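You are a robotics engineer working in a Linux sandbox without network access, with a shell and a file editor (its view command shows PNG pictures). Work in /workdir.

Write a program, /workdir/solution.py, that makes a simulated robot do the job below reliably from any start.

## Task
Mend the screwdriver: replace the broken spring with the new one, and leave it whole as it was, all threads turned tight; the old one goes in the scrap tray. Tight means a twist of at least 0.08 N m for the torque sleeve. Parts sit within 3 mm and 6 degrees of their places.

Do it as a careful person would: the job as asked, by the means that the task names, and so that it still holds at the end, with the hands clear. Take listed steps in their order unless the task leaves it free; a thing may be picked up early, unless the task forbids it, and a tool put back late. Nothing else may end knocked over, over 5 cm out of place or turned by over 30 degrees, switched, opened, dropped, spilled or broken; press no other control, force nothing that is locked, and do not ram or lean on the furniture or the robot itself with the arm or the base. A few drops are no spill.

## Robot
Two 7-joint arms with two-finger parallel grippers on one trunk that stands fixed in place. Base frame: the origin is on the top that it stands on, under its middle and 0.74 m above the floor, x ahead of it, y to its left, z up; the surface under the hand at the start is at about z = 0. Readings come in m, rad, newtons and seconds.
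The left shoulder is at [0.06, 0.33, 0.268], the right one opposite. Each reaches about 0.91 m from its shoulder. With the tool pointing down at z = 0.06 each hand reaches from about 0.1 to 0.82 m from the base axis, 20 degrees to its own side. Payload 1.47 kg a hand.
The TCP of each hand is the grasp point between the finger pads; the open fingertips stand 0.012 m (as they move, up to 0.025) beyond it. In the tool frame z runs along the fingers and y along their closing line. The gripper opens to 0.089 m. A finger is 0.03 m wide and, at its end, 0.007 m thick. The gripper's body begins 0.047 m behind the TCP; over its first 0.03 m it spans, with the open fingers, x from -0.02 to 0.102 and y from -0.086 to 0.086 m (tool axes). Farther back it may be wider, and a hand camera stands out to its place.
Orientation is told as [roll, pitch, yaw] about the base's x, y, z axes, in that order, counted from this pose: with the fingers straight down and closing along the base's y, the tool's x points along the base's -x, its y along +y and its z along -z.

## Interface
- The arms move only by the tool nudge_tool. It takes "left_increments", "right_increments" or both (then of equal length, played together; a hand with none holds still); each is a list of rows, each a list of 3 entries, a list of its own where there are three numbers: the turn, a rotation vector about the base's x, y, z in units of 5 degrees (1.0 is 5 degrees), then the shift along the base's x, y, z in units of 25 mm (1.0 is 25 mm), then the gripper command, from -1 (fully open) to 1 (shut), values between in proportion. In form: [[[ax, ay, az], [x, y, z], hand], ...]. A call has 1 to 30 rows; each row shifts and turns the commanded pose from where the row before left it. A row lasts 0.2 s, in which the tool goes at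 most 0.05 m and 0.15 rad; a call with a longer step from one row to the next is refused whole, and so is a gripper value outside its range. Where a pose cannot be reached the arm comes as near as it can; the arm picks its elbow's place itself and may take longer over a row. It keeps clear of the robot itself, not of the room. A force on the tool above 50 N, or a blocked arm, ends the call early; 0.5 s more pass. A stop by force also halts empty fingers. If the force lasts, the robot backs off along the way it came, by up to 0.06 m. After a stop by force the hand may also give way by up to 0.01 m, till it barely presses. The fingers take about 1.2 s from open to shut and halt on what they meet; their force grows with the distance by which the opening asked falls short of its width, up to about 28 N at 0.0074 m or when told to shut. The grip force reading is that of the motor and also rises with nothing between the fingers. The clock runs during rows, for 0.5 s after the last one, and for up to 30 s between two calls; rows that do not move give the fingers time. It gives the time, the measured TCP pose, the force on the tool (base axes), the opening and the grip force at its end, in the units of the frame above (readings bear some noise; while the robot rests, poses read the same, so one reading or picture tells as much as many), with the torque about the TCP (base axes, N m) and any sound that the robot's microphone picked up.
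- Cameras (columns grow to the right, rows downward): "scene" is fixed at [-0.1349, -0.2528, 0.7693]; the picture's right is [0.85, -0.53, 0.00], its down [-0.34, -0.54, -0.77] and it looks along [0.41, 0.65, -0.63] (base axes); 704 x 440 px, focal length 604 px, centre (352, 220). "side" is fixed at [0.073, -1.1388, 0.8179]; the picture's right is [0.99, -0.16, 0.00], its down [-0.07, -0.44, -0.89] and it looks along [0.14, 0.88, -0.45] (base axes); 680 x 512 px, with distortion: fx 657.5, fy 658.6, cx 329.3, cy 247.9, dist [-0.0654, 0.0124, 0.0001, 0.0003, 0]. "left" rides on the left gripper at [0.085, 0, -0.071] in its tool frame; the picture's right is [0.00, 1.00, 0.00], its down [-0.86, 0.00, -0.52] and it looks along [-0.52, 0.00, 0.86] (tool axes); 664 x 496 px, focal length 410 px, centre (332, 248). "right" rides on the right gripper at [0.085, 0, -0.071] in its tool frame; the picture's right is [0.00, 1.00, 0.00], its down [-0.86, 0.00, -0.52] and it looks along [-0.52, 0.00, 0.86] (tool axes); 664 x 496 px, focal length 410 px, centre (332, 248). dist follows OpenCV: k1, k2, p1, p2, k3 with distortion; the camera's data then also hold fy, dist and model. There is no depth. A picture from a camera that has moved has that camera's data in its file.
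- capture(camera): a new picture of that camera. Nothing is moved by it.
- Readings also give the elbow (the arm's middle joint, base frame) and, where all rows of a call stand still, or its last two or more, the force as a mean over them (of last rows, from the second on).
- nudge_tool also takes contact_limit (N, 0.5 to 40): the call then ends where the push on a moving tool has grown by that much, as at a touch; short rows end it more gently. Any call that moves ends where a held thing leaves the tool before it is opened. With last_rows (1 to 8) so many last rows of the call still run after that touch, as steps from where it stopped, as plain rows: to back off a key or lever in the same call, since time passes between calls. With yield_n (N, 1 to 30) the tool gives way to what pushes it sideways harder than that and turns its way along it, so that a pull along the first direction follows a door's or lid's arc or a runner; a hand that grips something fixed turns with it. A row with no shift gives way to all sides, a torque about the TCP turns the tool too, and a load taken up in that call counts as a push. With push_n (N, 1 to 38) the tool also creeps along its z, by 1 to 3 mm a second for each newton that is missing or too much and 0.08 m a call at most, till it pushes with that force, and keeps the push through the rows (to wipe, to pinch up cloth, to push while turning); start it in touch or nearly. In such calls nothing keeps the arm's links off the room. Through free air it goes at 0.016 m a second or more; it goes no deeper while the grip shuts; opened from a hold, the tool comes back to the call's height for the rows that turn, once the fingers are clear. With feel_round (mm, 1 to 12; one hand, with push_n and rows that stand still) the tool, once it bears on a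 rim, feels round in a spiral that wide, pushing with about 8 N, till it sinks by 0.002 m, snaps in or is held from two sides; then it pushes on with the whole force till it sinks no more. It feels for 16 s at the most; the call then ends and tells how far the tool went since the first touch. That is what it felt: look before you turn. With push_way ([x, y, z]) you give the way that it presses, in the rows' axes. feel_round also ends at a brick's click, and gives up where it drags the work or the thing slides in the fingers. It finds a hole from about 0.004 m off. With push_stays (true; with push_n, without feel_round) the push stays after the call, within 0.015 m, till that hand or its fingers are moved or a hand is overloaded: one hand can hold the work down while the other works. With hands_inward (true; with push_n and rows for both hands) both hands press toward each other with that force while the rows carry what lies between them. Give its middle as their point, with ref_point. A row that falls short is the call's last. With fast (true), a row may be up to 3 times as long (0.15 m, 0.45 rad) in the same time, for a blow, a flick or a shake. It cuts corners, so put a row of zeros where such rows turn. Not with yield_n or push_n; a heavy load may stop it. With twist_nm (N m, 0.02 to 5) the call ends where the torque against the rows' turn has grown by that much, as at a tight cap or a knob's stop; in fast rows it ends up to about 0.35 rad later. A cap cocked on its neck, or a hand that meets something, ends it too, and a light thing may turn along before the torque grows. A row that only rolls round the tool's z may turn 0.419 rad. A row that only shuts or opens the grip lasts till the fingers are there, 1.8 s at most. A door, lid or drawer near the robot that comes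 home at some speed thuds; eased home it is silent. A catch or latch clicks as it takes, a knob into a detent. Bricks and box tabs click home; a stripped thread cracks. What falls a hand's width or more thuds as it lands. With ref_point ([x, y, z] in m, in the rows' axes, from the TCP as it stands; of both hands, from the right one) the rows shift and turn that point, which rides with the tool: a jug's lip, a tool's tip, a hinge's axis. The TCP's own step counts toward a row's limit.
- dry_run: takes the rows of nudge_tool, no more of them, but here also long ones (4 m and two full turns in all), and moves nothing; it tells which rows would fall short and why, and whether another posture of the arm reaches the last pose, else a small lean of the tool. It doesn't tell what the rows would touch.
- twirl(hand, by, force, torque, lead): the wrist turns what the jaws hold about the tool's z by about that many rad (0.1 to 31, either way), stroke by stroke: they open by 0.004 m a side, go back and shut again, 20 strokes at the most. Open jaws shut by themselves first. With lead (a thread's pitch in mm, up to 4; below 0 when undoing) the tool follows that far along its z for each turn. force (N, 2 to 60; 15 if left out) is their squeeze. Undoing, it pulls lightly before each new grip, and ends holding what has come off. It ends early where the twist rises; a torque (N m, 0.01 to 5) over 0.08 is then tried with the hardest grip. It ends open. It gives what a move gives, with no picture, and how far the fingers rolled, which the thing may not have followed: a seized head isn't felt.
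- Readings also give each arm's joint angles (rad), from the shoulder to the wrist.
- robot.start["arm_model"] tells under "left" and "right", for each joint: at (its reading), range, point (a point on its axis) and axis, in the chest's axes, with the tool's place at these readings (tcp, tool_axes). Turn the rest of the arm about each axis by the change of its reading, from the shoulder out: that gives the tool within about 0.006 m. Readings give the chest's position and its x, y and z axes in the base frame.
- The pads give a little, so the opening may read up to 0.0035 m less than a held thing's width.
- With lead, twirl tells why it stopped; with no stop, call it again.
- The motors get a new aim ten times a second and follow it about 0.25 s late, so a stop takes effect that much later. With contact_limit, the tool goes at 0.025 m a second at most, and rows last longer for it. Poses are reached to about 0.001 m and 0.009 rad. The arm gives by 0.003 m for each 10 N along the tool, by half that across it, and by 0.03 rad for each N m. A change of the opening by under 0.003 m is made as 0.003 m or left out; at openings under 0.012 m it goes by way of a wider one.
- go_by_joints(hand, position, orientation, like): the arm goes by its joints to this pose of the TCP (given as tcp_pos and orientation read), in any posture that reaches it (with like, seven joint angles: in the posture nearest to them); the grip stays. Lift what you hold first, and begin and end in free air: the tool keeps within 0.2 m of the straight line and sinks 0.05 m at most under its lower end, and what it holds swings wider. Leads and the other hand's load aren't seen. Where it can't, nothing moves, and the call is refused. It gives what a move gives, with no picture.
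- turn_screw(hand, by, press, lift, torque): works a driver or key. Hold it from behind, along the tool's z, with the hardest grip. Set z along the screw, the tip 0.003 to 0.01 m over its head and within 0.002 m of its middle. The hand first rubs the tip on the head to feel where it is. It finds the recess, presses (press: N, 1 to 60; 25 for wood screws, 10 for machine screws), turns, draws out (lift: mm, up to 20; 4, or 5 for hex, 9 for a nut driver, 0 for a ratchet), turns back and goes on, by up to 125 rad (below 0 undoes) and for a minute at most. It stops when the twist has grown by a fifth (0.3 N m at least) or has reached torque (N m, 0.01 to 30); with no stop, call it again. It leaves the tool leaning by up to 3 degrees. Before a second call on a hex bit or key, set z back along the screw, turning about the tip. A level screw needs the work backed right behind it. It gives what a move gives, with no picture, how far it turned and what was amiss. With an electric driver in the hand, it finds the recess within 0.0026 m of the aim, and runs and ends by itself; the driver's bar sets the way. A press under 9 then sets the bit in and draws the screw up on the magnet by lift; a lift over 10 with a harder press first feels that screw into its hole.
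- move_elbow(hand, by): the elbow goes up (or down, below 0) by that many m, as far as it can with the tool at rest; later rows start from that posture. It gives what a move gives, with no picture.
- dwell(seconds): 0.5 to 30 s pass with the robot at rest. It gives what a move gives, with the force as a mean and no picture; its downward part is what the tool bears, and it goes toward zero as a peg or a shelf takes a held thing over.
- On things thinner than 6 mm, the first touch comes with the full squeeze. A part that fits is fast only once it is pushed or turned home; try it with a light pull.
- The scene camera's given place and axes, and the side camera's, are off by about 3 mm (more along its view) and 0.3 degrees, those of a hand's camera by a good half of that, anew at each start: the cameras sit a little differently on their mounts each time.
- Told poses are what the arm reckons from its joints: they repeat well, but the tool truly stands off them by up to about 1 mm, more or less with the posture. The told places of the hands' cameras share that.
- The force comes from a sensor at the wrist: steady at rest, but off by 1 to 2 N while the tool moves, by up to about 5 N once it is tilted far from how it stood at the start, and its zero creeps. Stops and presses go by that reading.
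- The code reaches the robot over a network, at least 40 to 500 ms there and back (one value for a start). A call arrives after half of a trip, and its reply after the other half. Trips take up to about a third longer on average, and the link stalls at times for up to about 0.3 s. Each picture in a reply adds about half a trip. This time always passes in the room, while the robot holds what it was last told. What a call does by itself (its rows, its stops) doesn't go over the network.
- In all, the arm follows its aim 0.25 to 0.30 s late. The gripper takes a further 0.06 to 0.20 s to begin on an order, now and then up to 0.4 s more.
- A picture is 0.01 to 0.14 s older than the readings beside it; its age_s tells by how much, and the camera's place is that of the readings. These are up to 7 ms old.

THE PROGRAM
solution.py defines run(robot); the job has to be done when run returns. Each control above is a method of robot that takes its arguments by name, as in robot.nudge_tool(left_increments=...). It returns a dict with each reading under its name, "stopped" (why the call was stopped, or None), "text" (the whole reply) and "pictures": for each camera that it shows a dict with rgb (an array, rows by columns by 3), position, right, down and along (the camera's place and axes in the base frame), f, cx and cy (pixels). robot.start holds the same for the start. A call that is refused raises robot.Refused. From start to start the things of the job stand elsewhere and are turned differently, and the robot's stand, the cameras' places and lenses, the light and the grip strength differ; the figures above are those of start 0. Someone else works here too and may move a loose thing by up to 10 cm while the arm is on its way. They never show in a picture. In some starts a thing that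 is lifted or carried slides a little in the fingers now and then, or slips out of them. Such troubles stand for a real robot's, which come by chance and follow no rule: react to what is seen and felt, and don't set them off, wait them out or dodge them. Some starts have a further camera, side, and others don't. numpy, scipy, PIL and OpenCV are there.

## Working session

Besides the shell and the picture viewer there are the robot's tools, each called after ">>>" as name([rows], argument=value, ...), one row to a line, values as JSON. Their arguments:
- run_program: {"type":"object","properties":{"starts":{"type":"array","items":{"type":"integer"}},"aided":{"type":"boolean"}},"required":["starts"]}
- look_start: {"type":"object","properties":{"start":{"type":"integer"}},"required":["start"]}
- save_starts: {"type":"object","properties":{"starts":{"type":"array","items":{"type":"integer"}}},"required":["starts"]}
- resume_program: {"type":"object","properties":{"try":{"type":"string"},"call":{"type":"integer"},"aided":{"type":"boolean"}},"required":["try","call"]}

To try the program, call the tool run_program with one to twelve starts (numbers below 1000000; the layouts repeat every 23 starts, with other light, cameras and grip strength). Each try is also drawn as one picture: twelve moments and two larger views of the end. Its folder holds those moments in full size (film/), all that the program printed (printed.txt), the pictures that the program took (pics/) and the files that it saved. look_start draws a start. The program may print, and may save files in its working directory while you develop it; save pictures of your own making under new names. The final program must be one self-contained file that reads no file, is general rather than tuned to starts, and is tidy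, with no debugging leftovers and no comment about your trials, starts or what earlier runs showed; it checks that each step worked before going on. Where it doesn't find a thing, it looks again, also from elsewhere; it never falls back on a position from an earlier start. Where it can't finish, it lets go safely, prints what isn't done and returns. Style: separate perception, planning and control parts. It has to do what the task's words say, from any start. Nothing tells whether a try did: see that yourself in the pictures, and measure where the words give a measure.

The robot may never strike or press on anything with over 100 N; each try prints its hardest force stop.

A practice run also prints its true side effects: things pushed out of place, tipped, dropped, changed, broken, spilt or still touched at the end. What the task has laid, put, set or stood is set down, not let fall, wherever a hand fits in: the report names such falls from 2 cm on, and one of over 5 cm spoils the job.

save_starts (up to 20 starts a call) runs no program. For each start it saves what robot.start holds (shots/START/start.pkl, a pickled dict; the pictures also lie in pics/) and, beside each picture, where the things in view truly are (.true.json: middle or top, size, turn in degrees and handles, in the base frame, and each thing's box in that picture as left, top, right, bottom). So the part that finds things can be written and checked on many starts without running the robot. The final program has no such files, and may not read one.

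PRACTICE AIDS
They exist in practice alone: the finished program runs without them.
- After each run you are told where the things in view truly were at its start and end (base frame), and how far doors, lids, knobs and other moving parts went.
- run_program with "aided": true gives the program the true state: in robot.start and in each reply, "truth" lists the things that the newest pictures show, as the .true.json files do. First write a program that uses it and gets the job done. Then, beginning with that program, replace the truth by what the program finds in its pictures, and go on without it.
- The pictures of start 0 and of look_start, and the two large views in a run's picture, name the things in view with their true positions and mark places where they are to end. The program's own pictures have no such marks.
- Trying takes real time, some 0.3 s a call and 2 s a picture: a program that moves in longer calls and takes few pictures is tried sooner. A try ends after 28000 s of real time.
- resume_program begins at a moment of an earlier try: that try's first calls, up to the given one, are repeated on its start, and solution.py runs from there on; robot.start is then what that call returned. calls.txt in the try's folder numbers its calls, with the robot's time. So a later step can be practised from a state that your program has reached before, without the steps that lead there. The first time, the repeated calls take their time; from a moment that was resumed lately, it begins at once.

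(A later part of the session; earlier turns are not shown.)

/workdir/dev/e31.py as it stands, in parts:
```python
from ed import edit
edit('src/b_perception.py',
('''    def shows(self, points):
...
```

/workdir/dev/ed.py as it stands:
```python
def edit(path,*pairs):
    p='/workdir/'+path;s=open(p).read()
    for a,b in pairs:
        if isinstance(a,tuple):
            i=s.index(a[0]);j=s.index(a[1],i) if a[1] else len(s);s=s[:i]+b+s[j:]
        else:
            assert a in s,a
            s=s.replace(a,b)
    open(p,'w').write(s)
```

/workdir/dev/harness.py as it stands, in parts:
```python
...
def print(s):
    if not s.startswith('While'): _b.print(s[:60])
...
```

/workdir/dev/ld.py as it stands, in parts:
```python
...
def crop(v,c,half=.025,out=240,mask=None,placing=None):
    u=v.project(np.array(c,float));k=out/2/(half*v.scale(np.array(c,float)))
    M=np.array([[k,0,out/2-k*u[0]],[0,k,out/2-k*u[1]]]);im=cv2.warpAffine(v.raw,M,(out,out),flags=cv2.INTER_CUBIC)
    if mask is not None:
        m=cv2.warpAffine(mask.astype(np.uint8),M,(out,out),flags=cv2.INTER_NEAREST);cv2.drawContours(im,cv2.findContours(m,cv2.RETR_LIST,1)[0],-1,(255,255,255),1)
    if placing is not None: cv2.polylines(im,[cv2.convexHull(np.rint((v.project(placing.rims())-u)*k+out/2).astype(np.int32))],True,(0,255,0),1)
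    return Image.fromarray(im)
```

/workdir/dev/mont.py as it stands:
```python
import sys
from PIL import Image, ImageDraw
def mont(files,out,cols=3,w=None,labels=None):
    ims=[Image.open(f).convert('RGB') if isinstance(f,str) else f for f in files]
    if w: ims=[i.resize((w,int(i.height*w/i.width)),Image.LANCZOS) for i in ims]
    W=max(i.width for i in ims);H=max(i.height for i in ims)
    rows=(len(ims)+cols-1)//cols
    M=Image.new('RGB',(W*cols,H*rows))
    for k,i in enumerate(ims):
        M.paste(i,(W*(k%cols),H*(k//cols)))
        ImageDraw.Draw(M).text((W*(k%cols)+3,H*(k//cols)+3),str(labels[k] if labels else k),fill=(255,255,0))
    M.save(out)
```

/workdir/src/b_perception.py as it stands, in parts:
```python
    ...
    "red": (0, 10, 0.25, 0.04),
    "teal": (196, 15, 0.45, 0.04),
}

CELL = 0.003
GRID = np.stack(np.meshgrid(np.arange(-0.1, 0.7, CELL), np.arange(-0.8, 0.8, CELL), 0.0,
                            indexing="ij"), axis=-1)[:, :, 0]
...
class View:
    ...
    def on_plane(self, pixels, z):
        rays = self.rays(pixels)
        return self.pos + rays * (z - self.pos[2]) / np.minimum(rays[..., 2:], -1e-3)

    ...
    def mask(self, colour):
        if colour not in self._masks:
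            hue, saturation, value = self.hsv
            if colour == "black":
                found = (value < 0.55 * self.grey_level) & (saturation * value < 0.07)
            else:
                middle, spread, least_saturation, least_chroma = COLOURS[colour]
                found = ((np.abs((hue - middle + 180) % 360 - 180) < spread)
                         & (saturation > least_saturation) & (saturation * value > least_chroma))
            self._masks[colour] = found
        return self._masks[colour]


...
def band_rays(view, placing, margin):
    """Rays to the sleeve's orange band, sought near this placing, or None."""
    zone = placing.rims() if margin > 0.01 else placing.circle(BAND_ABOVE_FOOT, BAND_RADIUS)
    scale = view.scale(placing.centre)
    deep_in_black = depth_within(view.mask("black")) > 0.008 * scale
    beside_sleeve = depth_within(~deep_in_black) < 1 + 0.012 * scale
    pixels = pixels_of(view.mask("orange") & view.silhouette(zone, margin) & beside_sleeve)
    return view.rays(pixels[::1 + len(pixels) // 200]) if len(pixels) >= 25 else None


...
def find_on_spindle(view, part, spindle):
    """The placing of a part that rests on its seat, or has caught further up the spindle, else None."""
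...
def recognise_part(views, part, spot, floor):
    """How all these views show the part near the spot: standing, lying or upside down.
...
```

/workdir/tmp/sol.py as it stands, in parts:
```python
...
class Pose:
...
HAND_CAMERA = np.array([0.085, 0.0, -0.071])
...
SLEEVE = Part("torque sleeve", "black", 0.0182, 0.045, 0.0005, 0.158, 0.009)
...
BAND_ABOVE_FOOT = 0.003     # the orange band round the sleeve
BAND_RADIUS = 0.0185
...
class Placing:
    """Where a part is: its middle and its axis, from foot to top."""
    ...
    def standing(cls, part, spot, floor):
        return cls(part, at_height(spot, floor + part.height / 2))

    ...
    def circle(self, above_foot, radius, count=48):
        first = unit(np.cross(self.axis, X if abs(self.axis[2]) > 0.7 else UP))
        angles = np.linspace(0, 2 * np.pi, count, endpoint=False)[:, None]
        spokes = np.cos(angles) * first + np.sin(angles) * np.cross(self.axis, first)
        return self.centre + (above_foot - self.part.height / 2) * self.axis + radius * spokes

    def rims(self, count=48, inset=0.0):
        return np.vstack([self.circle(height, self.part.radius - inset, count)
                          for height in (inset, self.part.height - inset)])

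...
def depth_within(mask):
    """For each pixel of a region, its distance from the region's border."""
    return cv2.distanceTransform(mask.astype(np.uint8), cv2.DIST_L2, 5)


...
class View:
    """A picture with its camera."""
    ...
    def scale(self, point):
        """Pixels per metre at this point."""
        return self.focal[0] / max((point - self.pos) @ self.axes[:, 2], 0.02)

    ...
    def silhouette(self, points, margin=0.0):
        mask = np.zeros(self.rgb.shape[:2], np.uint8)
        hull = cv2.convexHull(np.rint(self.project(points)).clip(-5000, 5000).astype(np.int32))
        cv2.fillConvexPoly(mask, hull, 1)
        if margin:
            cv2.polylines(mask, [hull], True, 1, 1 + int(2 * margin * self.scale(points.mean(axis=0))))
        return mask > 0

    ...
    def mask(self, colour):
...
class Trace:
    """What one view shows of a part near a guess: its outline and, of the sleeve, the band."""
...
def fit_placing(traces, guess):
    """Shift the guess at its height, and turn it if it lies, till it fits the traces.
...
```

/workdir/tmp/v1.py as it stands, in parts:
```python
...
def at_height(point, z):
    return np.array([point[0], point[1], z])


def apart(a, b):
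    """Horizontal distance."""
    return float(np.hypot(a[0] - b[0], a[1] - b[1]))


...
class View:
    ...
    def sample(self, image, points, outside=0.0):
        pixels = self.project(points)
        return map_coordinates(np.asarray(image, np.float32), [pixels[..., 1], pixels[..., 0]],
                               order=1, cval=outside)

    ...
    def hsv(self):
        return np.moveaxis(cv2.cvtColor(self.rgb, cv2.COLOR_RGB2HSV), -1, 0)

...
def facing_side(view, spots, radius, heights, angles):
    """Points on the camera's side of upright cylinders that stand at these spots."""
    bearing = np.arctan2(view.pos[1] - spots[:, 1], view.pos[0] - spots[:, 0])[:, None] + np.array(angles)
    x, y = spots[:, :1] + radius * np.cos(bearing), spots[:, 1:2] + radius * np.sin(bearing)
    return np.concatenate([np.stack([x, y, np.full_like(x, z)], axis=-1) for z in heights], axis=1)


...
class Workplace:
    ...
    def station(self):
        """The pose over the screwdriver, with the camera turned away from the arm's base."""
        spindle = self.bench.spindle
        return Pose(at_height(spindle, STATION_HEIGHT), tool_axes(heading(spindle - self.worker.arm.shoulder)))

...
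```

>>> run_program(starts=[654159,268853,778820,376951,834820,724985,989230,883388,776839,684704,968127,556787])

```text
start 654159: the program ran to its end; ended at 584 s after 271 calls; force stops 0; side effects: none; picture: runs/021_start654159/film.png
truly, at the start (base frame, m): new spring middle [0.041, 0.199, 0.01], turned 143.0 degrees; torque sleeve middle [0.2, 0.31, 0.174], turned -90.0 degrees; scrap tray top [0.18, 0.47, 0.004], turned -90.0 degrees; purple and green fan jig middle [0.349, -0.113, 0.031], turned -90.0 degrees; clutch leaflet middle [0.456, 0.281, 0.133], turned -87.0 degrees
truly, at the end (base frame, m): torque sleeve middle [0.2, 0.31, 0.174], turned -124.0 degrees; broken spring middle [0.177, 0.468, 0.014], turned -46.0 degrees; scrap tray top [0.18, 0.47, 0.004], turned -90.0 degrees; purple and green fan jig middle [0.349, -0.113, 0.031], turned -90.0 degrees; ageing supply middle [0.33, -0.335, 0.038], turned -90.0 degrees; channel chart middle [0.541, -0.335, 0.133], turned -90.0 degrees; narrow white plug middle [0.201, -0.156, 0.005], turned -90.0 degrees; wide red plug middle [0.202, -0.243, 0.005], turned -90.0 degrees; wide white plug middle [0.202, -0.109, 0.005], turned -90.0 degrees
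The screwdriver is mended.

start 268853: the program ran to its end; ended at 562 s after 272 calls; force stops 0; side effects: none; picture: runs/021_start268853/film.png
truly, at the start (base frame, m): new spring middle [0.158, 0.249, 0.01], turned 8.0 degrees; torque sleeve middle [0.2, 0.31, 0.174], turned -90.0 degrees; scrap tray top [0.18, 0.47, 0.004], turned -90.0 degrees; clutch leaflet middle [0.452, 0.214, 0.133], turned -86.0 degrees; purple and green fan jig middle [0.349, -0.113, 0.031], turned -90.0 degrees
truly, at the end (base frame, m): new spring middle [0.2, 0.31, 0.174], turned -144.0 degrees; torque sleeve middle [0.2, 0.31, 0.174], turned -123.0 degrees; broken spring middle [0.179, 0.469, 0.014], turned -46.0 degrees; scrap tray top [0.18, 0.47, 0.004], turned -90.0 degrees; purple and green fan jig middle [0.349, -0.113, 0.031], turned -90.0 degrees; ageing supply middle [0.33, -0.335, 0.038], turned -90.0 degrees; channel chart middle [0.541, -0.335, 0.133], turned -90.0 degrees; narrow white plug middle [0.201, -0.157, 0.005], turned -90.0 degrees; wide red plug middle [0.202, -0.244, 0.005], turned -90.0 degrees; wide white plug middle [0.202, -0.109, 0.005], turned -90.0 degrees
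The screwdriver is mended.

start 778820: the program ran to its end; ended at 882 s after 373 calls; force stops 0; side effects: none; picture: runs/021_start778820/film.png
truly, at the start (base frame, m): new spring middle [0.026, 0.22, 0.01], turned -173.0 degrees; torque sleeve middle [0.2, 0.31, 0.174], turned -90.0 degrees; scrap tray top [0.18, 0.47, 0.004], turned -90.0 degrees; purple and green fan jig middle [0.349, -0.113, 0.031], turned -90.0 degrees; clutch leaflet middle [0.422, 0.25, 0.133], turned -110.0 degrees
truly, at the end (base frame, m): new spring middle [0.201, 0.309, 0.174], turned -32.0 degrees; thrust ring middle [0.2, 0.309, 0.189], turned 140.0 degrees; torque sleeve middle [0.2, 0.31, 0.174], turned -87.0 degrees; broken spring middle [0.179, 0.469, 0.014], turned -43.0 degrees; scrap tray top [0.18, 0.47, 0.004], turned -90.0 degrees; purple and green fan jig middle [0.349, -0.113, 0.031], turned -90.0 degrees; ageing supply middle [0.33, -0.335, 0.038], turned -90.0 degrees; channel chart middle [0.541, -0.335, 0.133], turned -90.0 degrees; narrow white plug middle [0.201, -0.157, 0.005], turned -90.0 degrees; wide red plug middle [0.202, -0.244, 0.005], turned -90.0 degrees; wide white plug middle [0.202, -0.109, 0.005], turned -90.0 degrees
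While trying to take off the torque sleeve: the torque sleeve is nowhere to be seen.
While trying to take off the thrust ring: the thrust ring slipped out of the fingers.
The screwdriver is mended.

start 376951: the program ran to its end; ended at 466 s after 251 calls; force stops 0; side effects: none; picture: runs/021_start376951/film.png
truly, at the start (base frame, m): new spring middle [0.272, 0.147, 0.01], turned -5.0 degrees; torque sleeve middle [0.2, 0.31, 0.174], turned -90.0 degrees; scrap tray top [0.18, 0.47, 0.004], turned -90.0 degrees; purple and green fan jig middle [0.349, -0.113, 0.031], turned -90.0 degrees; clutch leaflet middle [0.491, 0.308, 0.133], turned -93.0 degrees; wide white plug middle [0.202, -0.109, 0.005], turned -90.0 degrees; cordless screwdriver middle [0.2, 0.31, 0.114], turned -90.0 degrees; narrow white plug middle [0.201, -0.157, 0.005], turned -90.0 degrees
truly, at the end (base frame, m): new spring middle [0.199, 0.311, 0.174], turned 27.0 degrees; torque sleeve middle [0.2, 0.31, 0.174], turned -110.0 degrees; broken spring middle [0.179, 0.469, 0.014], turned -46.0 degrees; scrap tray top [0.18, 0.47, 0.004], turned -90.0 degrees; purple and green fan jig middle [0.349, -0.113, 0.031], turned -90.0 degrees; ageing supply middle [0.33, -0.335, 0.038], turned -90.0 degrees; channel chart middle [0.541, -0.335, 0.133], turned -90.0 degrees; narrow white plug middle [0.201, -0.157, 0.005], turned -90.0 degrees; wide red plug middle [0.202, -0.244, 0.005], turned -90.0 degrees; wide white plug middle [0.202, -0.109, 0.005], turned -90.0 degrees
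The screwdriver is mended.

start 834820: the program ran to its end; ended at 563 s after 278 calls; force stops 0; side effects: none; picture: runs/021_start834820/film.png
truly, at the start (base frame, m): new spring middle [0.22, 0.42, 0.01], turned 73.0 degrees; torque sleeve middle [0.2, 0.36, 0.174], turned -90.0 degrees; scrap tray top [0.18, 0.52, 0.004], turned -90.0 degrees; channel chart middle [0.541, -0.285, 0.133], turned -90.0 degrees; ageing supply middle [0.33, -0.285, 0.038], turned -90.0 degrees; pink and blue fan jig middle [0.349, -0.507, 0.031], turned -90.0 degrees; purple and green fan jig middle [0.349, -0.063, 0.031], turned -90.0 degrees; wide red plug middle [0.202, -0.193, 0.005], turned -90.0 degrees
truly, at the end (base frame, m): new spring middle [0.199, 0.361, 0.174], turned 15.0 degrees; torque sleeve middle [0.2, 0.36, 0.174], turned -6.0 degrees; broken spring middle [0.179, 0.518, 0.014], turned -66.0 degrees; scrap tray top [0.18, 0.52, 0.004], turned -90.0 degrees; ageing supply middle [0.33, -0.285, 0.038], turned -90.0 degrees; channel chart middle [0.541, -0.285, 0.133], turned -90.0 degrees; purple and green fan jig middle [0.349, -0.063, 0.031], turned -90.0 degrees; scrap tray middle [0.18, 0.52, 0.015], turned -90.0 degrees; wide red plug middle [0.202, -0.193, 0.005], turned -90.0 degrees; narrow white plug middle [0.201, -0.106, 0.005], turned -90.0 degrees
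The screwdriver is mended.

start 724985: the program ran to its end; ended at 703 s after 365 calls; force stops 0; side effects: none; picture: runs/021_start724985/film.png
truly, at the start (base frame, m): new spring middle [0.13, 0.249, 0.01], turned -85.0 degrees; torque sleeve middle [0.2, 0.31, 0.174], turned -90.0 degrees; scrap tray top [0.18, 0.47, 0.004], turned -90.0 degrees; clutch leaflet middle [0.442, 0.226, 0.133], turned -80.0 degrees; purple and green fan jig middle [0.349, -0.113, 0.031], turned -90.0 degrees
truly, at the end (base frame, m): new spring middle [0.201, 0.309, 0.174], turned 86.0 degrees; thrust ring middle [0.2, 0.31, 0.189], turned -86.0 degrees; torque sleeve middle [0.2, 0.31, 0.174], turned -112.0 degrees; broken spring middle [0.177, 0.47, 0.014], turned -46.0 degrees; scrap tray top [0.18, 0.47, 0.004], turned -90.0 degrees; purple and green fan jig middle [0.349, -0.113, 0.031], turned -90.0 degrees; ageing supply middle [0.33, -0.335, 0.038], turned -90.0 degrees; channel chart middle [0.541, -0.335, 0.133], turned -90.0 degrees; narrow white plug middle [0.201, -0.157, 0.005], turned -90.0 degrees; wide red plug middle [0.202, -0.244, 0.005], turned -90.0 degrees; wide white plug middle [0.202, -0.109, 0.005], turned -90.0 degrees
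While trying to lay the new spring ready: the new spring slipped out of the fingers.
While trying to fit the new spring: the new spring slipped out of the fingers.
The screwdriver is mended.

start 989230: the program ran to its end; ended at 548 s after 307 calls; force stops 0; side effects: none; picture: runs/021_start989230/film.png
truly, at the start (base frame, m): new spring middle [0.177, 0.221, 0.01], turned 125.0 degrees; torque sleeve middle [0.2, 0.31, 0.174], turned -90.0 degrees; scrap tray top [0.18, 0.47, 0.004], turned -90.0 degrees; clutch leaflet middle [0.445, 0.242, 0.133], turned -74.0 degrees; purple and green fan jig middle [0.349, -0.113, 0.031], turned -90.0 degrees; wide white plug middle [0.202, -0.109, 0.005], turned -90.0 degrees; cordless screwdriver middle [0.2, 0.31, 0.114], turned -90.0 degrees
truly, at the end (base frame, m): new spring middle [0.2, 0.31, 0.174], turned -174.0 degrees; torque sleeve middle [0.2, 0.31, 0.174], turned -26.0 degrees; broken spring middle [0.179, 0.468, 0.014], turned -44.0 degrees; scrap tray top [0.18, 0.47, 0.004], turned -90.0 degrees; purple and green fan jig middle [0.349, -0.113, 0.031], turned -90.0 degrees; ageing supply middle [0.33, -0.335, 0.038], turned -90.0 degrees; channel chart middle [0.541, -0.335, 0.133], turned -90.0 degrees; narrow white plug middle [0.201, -0.156, 0.005], turned -90.0 degrees; wide red plug middle [0.202, -0.243, 0.005], turned -90.0 degrees; wide white plug middle [0.202, -0.109, 0.005], turned -90.0 degrees
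While trying to fit the thrust ring: the thrust ring is not in the fingers.
The screwdriver is mended.

start 883388: the program ran to its end; ended at 519 s after 267 calls; force stops 0; side effects: none; picture: runs/021_start883388/film.png
truly, at the start (base frame, m): new spring middle [0.272, 0.147, 0.01], turned -5.0 degrees; torque sleeve middle [0.2, 0.31, 0.174], turned -90.0 degrees; scrap tray top [0.18, 0.47, 0.004], turned -90.0 degrees; purple and green fan jig middle [0.349, -0.113, 0.031], turned -90.0 degrees; cordless screwdriver middle [0.2, 0.31, 0.114], turned -90.0 degrees; wide white plug middle [0.202, -0.109, 0.005], turned -90.0 degrees; clutch leaflet middle [0.491, 0.308, 0.133], turned -93.0 degrees
truly, at the end (base frame, m): new spring middle [0.2, 0.31, 0.174], turned 27.0 degrees; thrust ring middle [0.201, 0.31, 0.189], turned -85.0 degrees; torque sleeve middle [0.2, 0.31, 0.174], turned -58.0 degrees; broken spring middle [0.177, 0.467, 0.014], turned -38.0 degrees; scrap tray top [0.18, 0.47, 0.004], turned -90.0 degrees; purple and green fan jig middle [0.349, -0.113, 0.031], turned -90.0 degrees; ageing supply middle [0.33, -0.335, 0.038], turned -90.0 degrees; channel chart middle [0.541, -0.335, 0.133], turned -90.0 degrees; narrow white plug middle [0.201, -0.157, 0.005], turned -90.0 degrees; wide red plug middle [0.202, -0.244, 0.005], turned -90.0 degrees; wide white plug middle [0.202, -0.109, 0.005], turned -90.0 degrees
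While trying to take off the torque sleeve: the torque sleeve slipped out of the fingers.
The screwdriver is mended.

start 776839: the program ran to its end; ended at 451 s after 244 calls; force stops 0; side effects: none; picture: runs/021_start776839/film.png
truly, at the start (base frame, m): new spring middle [0.318, 0.379, 0.01], turned -7.0 degrees; torque sleeve middle [0.2, 0.31, 0.174], turned -90.0 degrees; scrap tray top [0.18, 0.47, 0.004], turned -90.0 degrees; cordless screwdriver middle [0.2, 0.31, 0.114], turned -90.0 degrees; clutch leaflet middle [0.489, 0.293, 0.133], turned -90.0 degrees; purple and green fan jig middle [0.349, -0.113, 0.031], turned -90.0 degrees; scrap tray middle [0.18, 0.47, 0.015], turned -90.0 degrees; wide white plug middle [0.202, -0.109, 0.005], turned -90.0 degrees
truly, at the end (base frame, m): new spring middle [0.199, 0.309, 0.174], turned -26.0 degrees; torque sleeve middle [0.2, 0.31, 0.174], turned -86.0 degrees; broken spring middle [0.18, 0.469, 0.014], turned -47.0 degrees; scrap tray top [0.18, 0.47, 0.004], turned -90.0 degrees; purple and green fan jig middle [0.349, -0.113, 0.031], turned -90.0 degrees; ageing supply middle [0.33, -0.335, 0.038], turned -90.0 degrees; channel chart middle [0.541, -0.335, 0.133], turned -90.0 degrees; narrow white plug middle [0.201, -0.157, 0.005], turned -90.0 degrees; wide red plug middle [0.202, -0.244, 0.005], turned -90.0 degrees; wide white plug middle [0.202, -0.109, 0.005], turned -90.0 degrees
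The screwdriver is mended.

start 684704: the program ran to its end; ended at 644 s after 345 calls; force stops 0; side effects: none; picture: runs/021_start684704/film.png
truly, at the start (base frame, m): new spring middle [0.026, 0.22, 0.01], turned -173.0 degrees; torque sleeve middle [0.2, 0.31, 0.174], turned -90.0 degrees; scrap tray top [0.18, 0.47, 0.004], turned -90.0 degrees; clutch leaflet middle [0.422, 0.25, 0.133], turned -110.0 degrees; cordless screwdriver middle [0.2, 0.31, 0.114], turned -90.0 degrees; purple and green fan jig middle [0.349, -0.113, 0.031], turned -90.0 degrees; scrap tray middle [0.18, 0.47, 0.015], turned -90.0 degrees; wide white plug middle [0.202, -0.109, 0.005], turned -90.0 degrees
truly, at the end (base frame, m): thrust ring middle [0.2, 0.31, 0.189], turned -83.0 degrees; torque sleeve middle [0.2, 0.31, 0.174], turned -133.0 degrees; broken spring middle [0.178, 0.467, 0.014], turned -39.0 degrees; scrap tray top [0.18, 0.47, 0.004], turned -90.0 degrees; purple and green fan jig middle [0.349, -0.113, 0.031], turned -90.0 degrees; ageing supply middle [0.33, -0.335, 0.038], turned -90.0 degrees; channel chart middle [0.541, -0.335, 0.133], turned -90.0 degrees; narrow white plug middle [0.201, -0.156, 0.005], turned -90.0 degrees; wide red plug middle [0.202, -0.243, 0.005], turned -90.0 degrees; wide white plug middle [0.202, -0.109, 0.005], turned -90.0 degrees
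While trying to lay the new spring ready: the new spring slipped out of the fingers.
While trying to fit the torque sleeve: the torque sleeve is not where it was.
The screwdriver is mended.

start 968127: the program ran to its end; ended at 499 s after 272 calls; force stops 0; side effects: none; picture: runs/021_start968127/film.png
truly, at the start (base frame, m): new spring middle [0.164, 0.23, 0.01], turned -17.0 degrees; torque sleeve middle [0.2, 0.31, 0.174], turned -90.0 degrees; scrap tray top [0.18, 0.47, 0.004], turned -90.0 degrees; clutch leaflet middle [0.397, 0.201, 0.133], turned -93.0 degrees; purple and green fan jig middle [0.349, -0.113, 0.031], turned -90.0 degrees
truly, at the end (base frame, m): new spring middle [0.199, 0.311, 0.174], turned 77.0 degrees; torque sleeve middle [0.2, 0.31, 0.174], turned 3.0 degrees; broken spring middle [0.18, 0.468, 0.014], turned -44.0 degrees; scrap tray top [0.18, 0.47, 0.004], turned -90.0 degrees; purple and green fan jig middle [0.349, -0.113, 0.031], turned -90.0 degrees; ageing supply middle [0.33, -0.335, 0.038], turned -90.0 degrees; channel chart middle [0.541, -0.335, 0.133], turned -90.0 degrees; narrow white plug middle [0.201, -0.157, 0.005], turned -90.0 degrees; wide red plug middle [0.202, -0.244, 0.005], turned -90.0 degrees; wide white plug middle [0.202, -0.109, 0.005], turned -90.0 degrees
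The screwdriver is mended.

start 556787: the program ran to its end; ended at 549 s after 276 calls; force stops 0; side effects: none; picture: runs/021_start556787/film.png
truly, at the start (base frame, m): new spring middle [0.291, 0.384, 0.01], turned -106.0 degrees; torque sleeve middle [0.2, 0.31, 0.174], turned -90.0 degrees; scrap tray top [0.18, 0.47, 0.004], turned -90.0 degrees; clutch leaflet middle [0.456, 0.215, 0.133], turned -79.0 degrees; purple and green fan jig middle [0.349, -0.113, 0.031], turned -90.0 degrees; wide white plug middle [0.202, -0.109, 0.005], turned -90.0 degrees; narrow white plug middle [0.201, -0.156, 0.005], turned -90.0 degrees
truly, at the end (base frame, m): new spring middle [0.2, 0.309, 0.174], turned 135.0 degrees; thrust ring middle [0.2, 0.31, 0.189], turned -92.0 degrees; torque sleeve middle [0.2, 0.31, 0.174], turned -119.0 degrees; broken spring middle [0.179, 0.471, 0.014], turned -48.0 degrees; scrap tray top [0.18, 0.47, 0.004], turned -90.0 degrees; purple and green fan jig middle [0.349, -0.113, 0.031], turned -90.0 degrees; ageing supply middle [0.33, -0.335, 0.038], turned -90.0 degrees; channel chart middle [0.541, -0.335, 0.133], turned -90.0 degrees; narrow white plug middle [0.201, -0.156, 0.005], turned -90.0 degrees; wide red plug middle [0.202, -0.243, 0.005], turned -90.0 degrees; wide white plug middle [0.202, -0.109, 0.005], turned -90.0 degrees
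While trying to fit the new spring: the new spring is not in the fingers.
The screwdriver is mended.
```

```bash
cd /workdir/dev && cat >> ld.py <<'E'
CAM_AXES=np.array([[0,1,0],[-.855,0,-.518],[-.518,0,.855]]).T
def rv(run,n,cam='left'):
    """a view from the pics folder of a clean run"""
    b=glob.glob(f'/workdir/runs/{run}')[0]+f'/pics/{n:03d}_{cam}'
    j=json.load(open(b+'.json'));rgb=np.array(Image.open(b+'.png').convert('RGB'))
    v=View(dict(j,rgb=rgb));v.raw=rgb;v.n=n
    if cam in('left','right'):
        R=Rotation.from_matrix(v.axes@CAM_AXES.T).as_matrix();v.tool=Pose(v.pos-R@HAND_CAMERA,R)
    return v
def picnums(run,cam='left'): return sorted(int(os.path.basename(f)[:3]) for f in glob.glob(f'/workdir/runs/{run}/pics/*_{cam}.png'))
E
cat > t23.py <<'E'
from ld import *
r='021_start778820';ims=[]
for n in picnums(r):
    v=rv(r,n)
    if 150<n<330: print(n,v.tool.pos,round(v.tool.side,2),round(v.tool.tilt,2),round(v.grey_level,2)); ims.append(Image.fromarray(v.raw).resize((266,198)))
mont(ims[:30],'/workdir/tmp/m.png',6)
E
python3 t23.py | head -32
```

```text
151 [0.281 0.47  0.379] 0.56 0.35 0.76
154 [0.306 0.244 0.38 ] -0.34 0.35 0.87
157 [0.17  0.095 0.379] -1.14 0.35 0.8
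163 [0.231 0.377 0.114] 1.13 -0.26 0.68
167 [0.265 0.348 0.181] 0.09 0.01 0.69
171 [0.275 0.131 0.106] 2.98 -0.26 0.79
177 [0.295 0.17  0.172] 1.93 -0.0 0.91
182 [0.194 0.414 0.156] 0.56 -0.26 0.74
185 [0.117 0.455 0.154] 1.61 -0.26 0.73
188 [0.246 0.515 0.113] 0.78 -0.0 0.72
191 [0.25  0.502 0.113] -0.26 0.01 0.67
196 [ 0.106 -0.007  0.379] -1.43 0.34 0.81
199 [0.312 0.102 0.38 ] -0.74 0.35 0.79
202 [0.396 0.385 0.379] 0.16 0.35 0.68
205 [0.227 0.628 0.379] 1.06 0.35 0.77
209 [-0.003  0.664  0.38 ] 1.77 0.35 0.88
215 [0.228 0.38  0.114] 1.15 -0.26 0.67
218 [0.262 0.352 0.181] 0.1 0.0 0.7
223 [0.293 0.131 0.113] 2.98 0.0 0.84
226 [0.274 0.09  0.173] -2.26 -0.0 0.83
230 [ 0.408 -0.086  0.106] 0.62 -0.26 0.64
235 [ 0.375 -0.102  0.181] -0.95 0.36 0.72
238 [0.199 0.025 0.209] -0.02 -0.26 0.99
241 [0.129 0.152 0.21 ] 1.03 -0.26 0.91
244 [0.202 0.311 0.271] -0.14 -0.0 0.73
252 [0.213 0.148 0.092] -0.88 0.0 0.78
258 [0.212 0.148 0.092] -0.88 -0.0 0.71
262 [0.208 0.136 0.113] -1.92 0.0 0.77
265 [0.202 0.311 0.271] -0.14 0.0 0.8
276 [0.202 0.311 0.271] -0.14 -0.0 0.75
279 [0.281 0.469 0.379] 0.56 0.35 0.77
282 [0.306 0.244 0.379] -0.34 0.35 0.88
```

View /workdir/tmp/m.png

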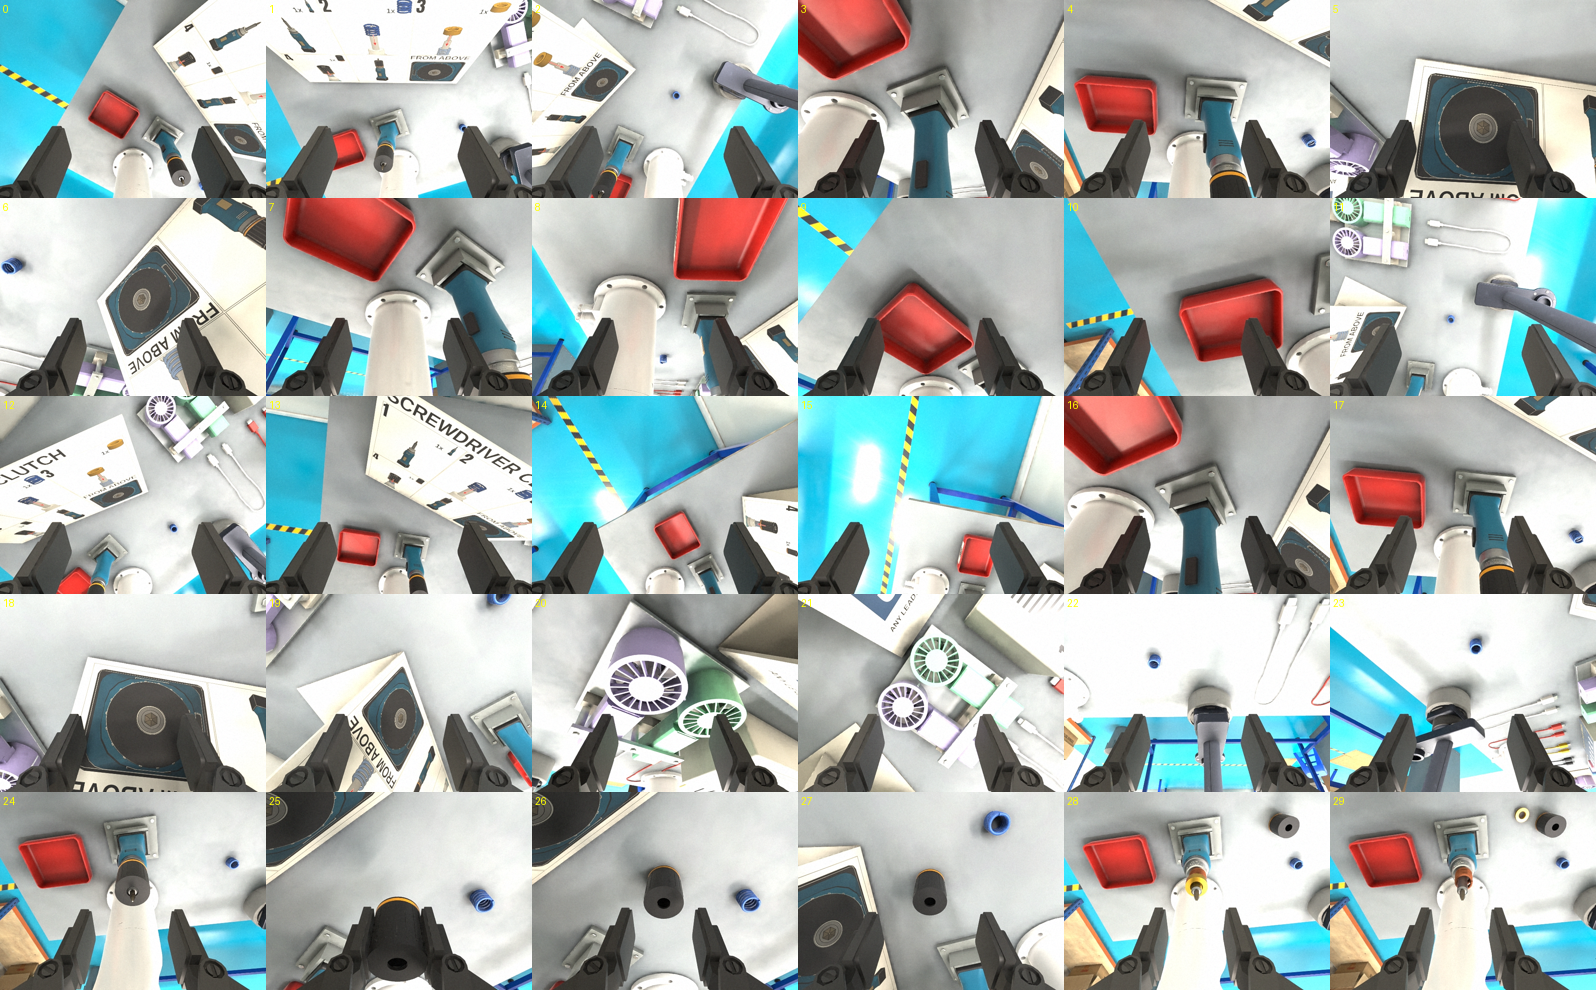

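```bash
cd /workdir/dev && cat > t24.py <<'E'
from ld import *
r='021_start778820';ims=[]
ns=[n for n in picnums(r) if n<151][-1:]+[244]
sp=np.array([.2015,.311,0])
for n in ns:
    v=rv(r,n); g=Placing.standing(SLEEVE,sp,SLEEVE.seat)
    t=Trace(v,g,.009); print(n,v.grey_level,None if t.rays is None else len(t.rays), t and fit_placing([t],g))
    zone=v.silhouette(g.circle(BAND_ABOVE_FOOT,BAND_RADIUS),.009)
    sc=v.scale(g.centre); deep=depth_within(v.mask('black'))>.008*sc
    print((v.mask('orange')&zone).sum(), (depth_within(v.mask('black'))*v.silhouette(g.rims())).max()/sc)
    ims+=[crop(v,g.centre,.04,320,m) for m in(None,v.mask('black'),v.mask('orange'),deep)]
mont(ims,'/workdir/tmp/m.png',4)
E
python3 t24.py
```

```text
147 0.7661465406417847 145 (Placing(part=Part(name='torque sleeve', colour='black', radius=0.0182, height=0.045, rounding=0.0005, seat=0.158, bare=0.009), centre=array([0.201, 0.312, 0.18 ]), axis=array([0., 0., 1.])), 0.00040540630536425117)
289 0.008026635267939985
244 0.7271040678024292 158 (Placing(part=Part(name='torque sleeve', colour='black', radius=0.0182, height=0.045, rounding=0.0005, seat=0.158, bare=0.009), centre=array([0.201, 0.312, 0.18 ]), axis=array([0., 0., 1.])), 0.00040808684626487523)
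315 0.0106101500531726
```

View /workdir/tmp/m.png

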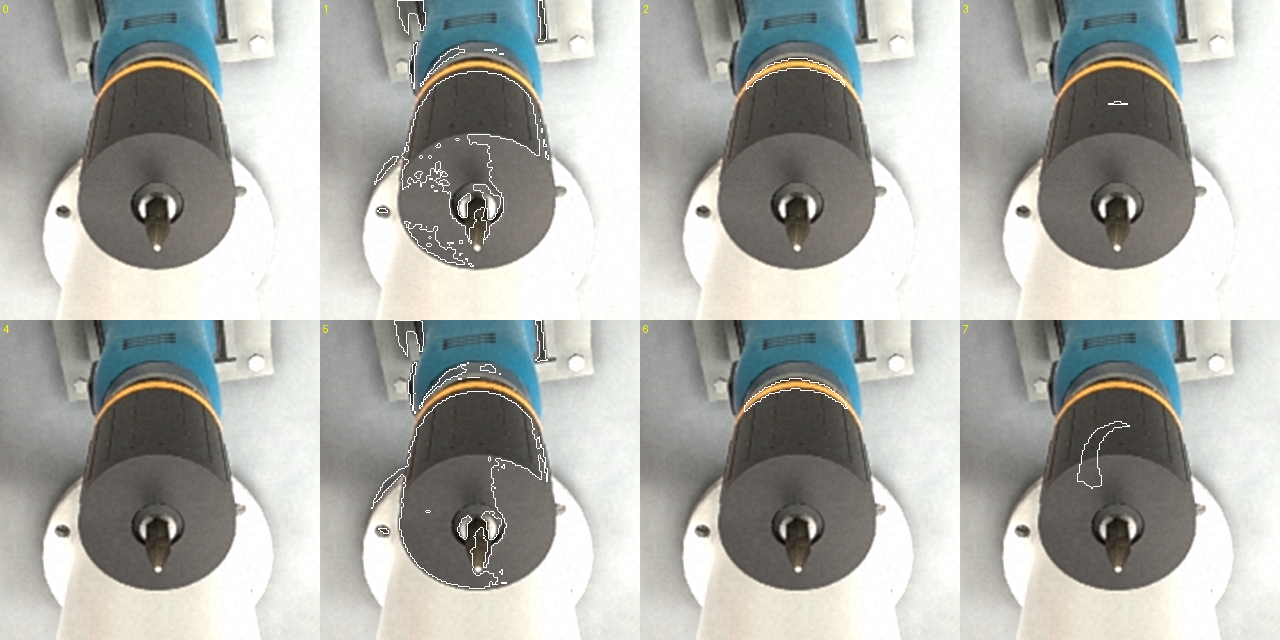

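```bash
cd /workdir && cmp solution.py tmp/v1.py && nproc && cd dev && cat > t25.py <<'E'
from ld import *
from multiprocessing import Pool
def one(d):
    r=d.split('/')[-1]; s=int(r.split('start')[1]); y=.36 if s%23 in(10,12,21) else .31
    out=[]
    for n in picnums(r):
        j=json.load(open(f'{d}/pics/{n:03d}_left.json'))
        if abs(j['position'][2]-.343)>.01 or apart(j['position'],(.2,y))>.1: continue
        v=rv(r,n); sp=at_height(v.tool.pos,0)
        if apart(sp,(.2,y))>.01: continue
        g=Placing.standing(SLEEVE,sp,SLEEVE.seat); sc=v.scale(g.centre)
        val=v.hsv[2]
        top=np.median(v.sample(val,g.circle(.043,.012)))/v.grey_level
        wall=np.median(v.sample(val,facing_side(v,sp[None],.0182,(.17,.18,.19),(-.9,-.7,.7,.9))))/v.grey_level
        sil=v.silhouette(g.rims())
        dep=[(depth_within((val<k*v.grey_level)&(v.hsv[1]*val<.07))*sil).max()/sc*1e3 for k in(.55,.65,.7)]
        out.append((r,n,top,wall,*dep,v.grey_level))
    return out
if __name__=='__main__':
    ds=sorted(x for g in('017*','019*','021*') for x in glob.glob('/workdir/runs/'+g))
    R=[x for o in Pool(4).map(one,ds) for x in o]; pickle.dump(R,open('/workdir/tmp/station.pkl','wb'))
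    A=np.array([x[2:] for x in R]); on=A[:,0]<.8
    print('columns: top/grey wall/grey depth.55 depth.65 depth.7 grey')
    for name,m in(('sleeve there',on),('not there',~on)):
        print(name,m.sum()); print(np.percentile(A[m],[0,5,50,95,100],axis=0))
E
python3 t25.py
```

```text
2
columns: top/grey wall/grey depth.55 depth.65 depth.7 grey
sleeve there 112
[[ 0.353  0.348  8.002 12.974 14.669  0.385]
 [ 0.386  0.372 11.458 14.917 14.938  0.402]
 [ 0.45   0.423 15.221 15.657 15.737  0.454]
 [ 0.539  0.519 16.171 16.488 16.679  0.532]
 [ 0.714  0.866 16.414 17.211 18.646  0.823]]
not there 300
[[ 0.956  0.772  0.976  1.864  2.231  0.361]
 [ 1.038  0.835  1.601  2.229  2.579  0.391]
 [ 1.196  0.921  2.673  3.644  3.98   0.444]
 [ 1.3    1.032  7.551  7.551  7.551  0.53 ]
 [ 1.478  1.128 11.159 11.159 11.159  0.799]]
```

```bash
cd /workdir/dev && cat > e32.py <<'E'
from ed import edit
edit('src/b_perception.py',
('''    "teal": (196, 15, 0.45, 0.04),
}
''','''    "teal": (196, 15, 0.45, 0.04),
}
# Greatest brightness as a share of the bench's; "dark" takes in black faces that catch the light.
SHADES = {"black": 0.55, "dark": 0.66}
'''),
('''            if colour == "black":
                found = (value < 0.55 * self.grey_level) & (saturation * value < 0.07)
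''','''            if colour in SHADES:
                found = (value < SHADES[colour] * self.grey_level) & (saturation * value < 0.07)
'''),
('''    deep_in_black = depth_within(view.mask("black")) > 0.008 * scale
    beside_sleeve = depth_within(~deep_in_black) < 1 + 0.012 * scale
''','''    deep_in_sleeve = (depth_within(view.mask("dark")) > 0.008 * scale) & view.mask("black")
    beside_sleeve = depth_within(~deep_in_sleeve) < 1 + 0.012 * scale
'''))
E
python3 e32.py; cat > t26.py <<'E'
from ld import *
import v1 as old
from multiprocessing import Pool
def ov(v,r,n):
    j=json.load(open(f'/workdir/runs/{r}/pics/{n:03d}_left.json')); o=old.View(dict(j,rgb=v.raw)); o.tool=old.Pose(v.tool.pos,v.tool.axes); return o
def st(x):
    r,n=x[:2]; v=rv(r,n); sp=at_height(v.tool.pos,0)
    a=find_on_spindle(v,SLEEVE,sp); b=old.find_on_spindle(ov(v,r,n),old.SLEEVE,sp)
    return r,n,x[2]<.8,a is not None,b is not None
def bench(r):
    out=[]
    for n in picnums(r):
        j=json.load(open(f'/workdir/runs/{r}/pics/{n:03d}_left.json'))
        if j['position'][2]>.2: continue
        v=rv(r,n)
        spot=at_height(v.tool.pos,0) if v.tool.pos[2]<.1 else v.on_plane(v.centre,0.01)*(1,1,0)
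        a=recognise_part([v],SLEEVE,spot,0)[1]; b=old.recognise_part([ov(v,r,n)],old.SLEEVE,spot,0)[1]
        out.append((r,n,a,b))
    return out
if __name__=='__main__':
    P=Pool(2); R=P.map(st,pickle.load(open('/workdir/tmp/station.pkl','rb')))
    from collections import Counter
    print('(there,new,old)',Counter((bool(x[2]),)+x[3:] for x in R)); print([x for x in R if x[2]!=x[3] or x[3]!=x[4]])
    B=[x for o in P.map(bench,sorted({x[0] for x in R})) for x in o]
    print(len(B),'bench views; changed:',[(r[4:],n,round(a,2),round(b,2)) for r,n,a,b in B if not(a==b or abs(a-b)<.15)])
E
timeout 560 python3 t26.py
```

```text
(there,new,old) Counter({(False, False, False): 300, (True, True, True): 107, (True, False, False): 5})
[('017_start116', 20, np.True_, False, False), ('017_start119', 20, np.True_, False, False), ('019_start129', 20, np.True_, False, False), ('019_start133', 243, np.True_, False, False), ('019_start2312', 20, np.True_, False, False)]
617 bench views; changed: []
```

>>> save_starts(starts=[31414,882168,489240,814651,990181,262150,681499,55372,945662,165470,119705,390853,492854,911631,259550,400253,571174,107927,602820,262442])

```text
shots/31414: start.pkl, pics/000_scene.true.json, pics/000_right.true.json, pics/000_left.true.json, pics/000_side.true.json
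shots/882168: start.pkl, pics/000_scene.true.json, pics/000_right.true.json, pics/000_left.true.json, pics/000_side.true.json
shots/489240: start.pkl, pics/000_scene.true.json, pics/000_right.true.json, pics/000_left.true.json, pics/000_side.true.json
shots/814651: start.pkl, pics/000_scene.true.json, pics/000_right.true.json, pics/000_left.true.json, pics/000_side.true.json
shots/990181: start.pkl, pics/000_scene.true.json, pics/000_right.true.json, pics/000_left.true.json, pics/000_side.true.json
shots/262150: start.pkl, pics/000_scene.true.json, pics/000_right.true.json, pics/000_left.true.json, pics/000_side.true.json
shots/681499: start.pkl, pics/000_scene.true.json, pics/000_right.true.json, pics/000_left.true.json, pics/000_side.true.json
shots/55372: start.pkl, pics/000_scene.true.json, pics/000_right.true.json, pics/000_left.true.json, pics/000_side.true.json
shots/945662: start.pkl, pics/000_scene.true.json, pics/000_right.true.json, pics/000_left.true.json, pics/000_side.true.json
shots/165470: start.pkl, pics/000_scene.true.json, pics/000_right.true.json, pics/000_left.true.json, pics/000_side.true.json
shots/119705: start.pkl, pics/000_scene.true.json, pics/000_right.true.json, pics/000_left.true.json, pics/000_side.true.json
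shots/390853: start.pkl, pics/000_scene.true.json, pics/000_right.true.json, pics/000_left.true.json, pics/000_side.true.json
shots/492854: start.pkl, pics/000_scene.true.json, pics/000_right.true.json, pics/000_left.true.json, pics/000_side.true.json
shots/911631: start.pkl, pics/000_scene.true.json, pics/000_right.true.json, pics/000_left.true.json, pics/000_side.true.json
shots/259550: start.pkl, pics/000_scene.true.json, pics/000_right.true.json, pics/000_left.true.json, pics/000_side.true.json
shots/400253: start.pkl, pics/000_scene.true.json, pics/000_right.true.json, pics/000_left.true.json, pics/000_side.true.json
shots/571174: start.pkl, pics/000_scene.true.json, pics/000_right.true.json, pics/000_left.true.json, pics/000_side.true.json
shots/107927: start.pkl, pics/000_scene.true.json, pics/000_right.true.json, pics/000_left.true.json, pics/000_side.true.json
shots/602820: start.pkl, pics/000_scene.true.json, pics/000_right.true.json, pics/000_left.true.json, pics/000_side.true.json
shots/262442: start.pkl, pics/000_scene.true.json, pics/000_right.true.json, pics/000_left.true.json, pics/000_side.true.json
```

```bash
cd /workdir/dev && cat > t27.py <<'E'
from ld import *
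R={}
for f in sorted(glob.glob('/workdir/shots/*/pics/000_left.png')+glob.glob('/workdir/runs/0[12][179]_*/pics/000_left.png')):
    s=f.split('/')[3].split('start')[-1]
    a=np.array(Image.open(f).convert('RGB'))/255.
    fin=np.vstack([a[440:490,10:60].reshape(-1,3),a[440:490,-60:-10].reshape(-1,3)]).mean(0)
    g=a.mean(2).astype(np.float32)
    noise=np.median(np.abs(g-cv2.GaussianBlur(g,(0,0),1.)))*1e3
    e=np.hypot(*np.gradient(cv2.GaussianBlur(g,(0,0),.5)));e2=np.hypot(*np.gradient(cv2.GaussianBlur(g,(0,0),2.5)))
    R[s+('*' if 'runs' in f else '')]=(a.mean(),fin.mean(),fin[0]/fin[2],noise,np.percentile(e,99.5)/np.percentile(e2,99.5))
K=list(R);A=np.array([R[k] for k in K]);print(len(K))
for i,n in enumerate(('mean','finger','r/b','noise','sharp')):
    o=A[:,i].argsort();print(n,'med %.2f'%np.median(A[:,i]),'low',[(K[j],round(float(A[j,i]),2)) for j in o[:6]],'\n    high',[(K[j],round(float(A[j,i]),2)) for j in o[::-1][:6]])
E
python3 t27.py
```

```text
81
mean med 0.40 low [('259550', 0.3), ('681499', 0.3), ('1', 0.31), ('724985*', 0.33), ('10', 0.33), ('2', 0.33)] 
    high [('778820*', 0.74), ('15', 0.48), ('115*', 0.48), ('882168', 0.47), ('684704*', 0.47), ('19', 0.47)]
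finger med 0.27 low [('556787*', 0.15), ('259550', 0.18), ('133*', 0.19), ('16', 0.19), ('834820*', 0.2), ('883388*', 0.2)] 
    high [('778820*', 0.5), ('489240', 0.4), ('117*', 0.38), ('492854', 0.38), ('116*', 0.38), ('126*', 0.36)]
r/b med 1.03 low [('911631', 0.88), ('9', 0.88), ('681499', 0.89), ('122*', 0.92), ('262150', 0.93), ('489240', 0.94)] 
    high [('31414', 1.24), ('115*', 1.2), ('5', 1.2), ('602820', 1.15), ('134*', 1.15), ('21', 1.14)]
noise med 2.48 low [('13', 1.35), ('376951*', 1.44), ('882168', 1.49), ('1', 1.52), ('10', 1.55), ('571174', 1.58)] 
    high [('121*', 4.83), ('262442', 4.76), ('0', 4.63), ('18', 4.51), ('262150', 4.49), ('724985*', 4.4)]
sharp med 2.37 low [('262150', 1.88), ('129*', 1.89), ('6', 1.94), ('121*', 1.95), ('724985*', 2.01), ('654159*', 2.02)] 
    high [('12', 3.36), ('124*', 3.22), ('135*', 3.21), ('990181', 3.17), ('2312*', 3.11), ('262442', 2.97)]
```

>>> save_starts(starts=[5000,5001,5002,5003,5004,5005,5006,5007,5008,5009,5010,5011,5012,5013,5014,5015,5016,5017,5018,5019])

```text
shots/5000: start.pkl, pics/000_scene.true.json, pics/000_right.true.json, pics/000_left.true.json, pics/000_side.true.json
shots/5001: start.pkl, pics/000_scene.true.json, pics/000_right.true.json, pics/000_left.true.json, pics/000_side.true.json
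shots/5002: start.pkl, pics/000_scene.true.json, pics/000_right.true.json, pics/000_left.true.json, pics/000_side.true.json
shots/5003: start.pkl, pics/000_scene.true.json, pics/000_right.true.json, pics/000_left.true.json, pics/000_side.true.json
shots/5004: start.pkl, pics/000_scene.true.json, pics/000_right.true.json, pics/000_left.true.json, pics/000_side.true.json
shots/5005: start.pkl, pics/000_scene.true.json, pics/000_right.true.json, pics/000_left.true.json, pics/000_side.true.json
shots/5006: start.pkl, pics/000_scene.true.json, pics/000_right.true.json, pics/000_left.true.json, pics/000_side.true.json
shots/5007: start.pkl, pics/000_scene.true.json, pics/000_right.true.json, pics/000_left.true.json, pics/000_side.true.json
shots/5008: start.pkl, pics/000_scene.true.json, pics/000_right.true.json, pics/000_left.true.json, pics/000_side.true.json
shots/5009: start.pkl, pics/000_scene.true.json, pics/000_right.true.json, pics/000_left.true.json, pics/000_side.true.json
shots/5010: start.pkl, pics/000_scene.true.json, pics/000_right.true.json, pics/000_left.true.json, pics/000_side.true.json
shots/5011: start.pkl, pics/000_scene.true.json, pics/000_right.true.json, pics/000_left.true.json, pics/000_side.true.json
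shots/5012: start.pkl, pics/000_scene.true.json, pics/000_right.true.json, pics/000_left.true.json, pics/000_side.true.json
shots/5013: start.pkl, pics/000_scene.true.json, pics/000_right.true.json, pics/000_left.true.json, pics/000_side.true.json
shots/5014: start.pkl, pics/000_scene.true.json, pics/000_right.true.json, pics/000_left.true.json, pics/000_side.true.json
shots/5015: start.pkl, pics/000_scene.true.json, pics/000_right.true.json, pics/000_left.true.json, pics/000_side.true.json
shots/5016: start.pkl, pics/000_scene.true.json, pics/000_right.true.json, pics/000_left.true.json, pics/000_side.true.json
shots/5017: start.pkl, pics/000_scene.true.json, pics/000_right.true.json, pics/000_left.true.json, pics/000_side.true.json
shots/5018: start.pkl, pics/000_scene.true.json, pics/000_right.true.json, pics/000_left.true.json, pics/000_side.true.json
shots/5019: start.pkl, pics/000_scene.true.json, pics/000_right.true.json, pics/000_left.true.json, pics/000_side.true.json
```

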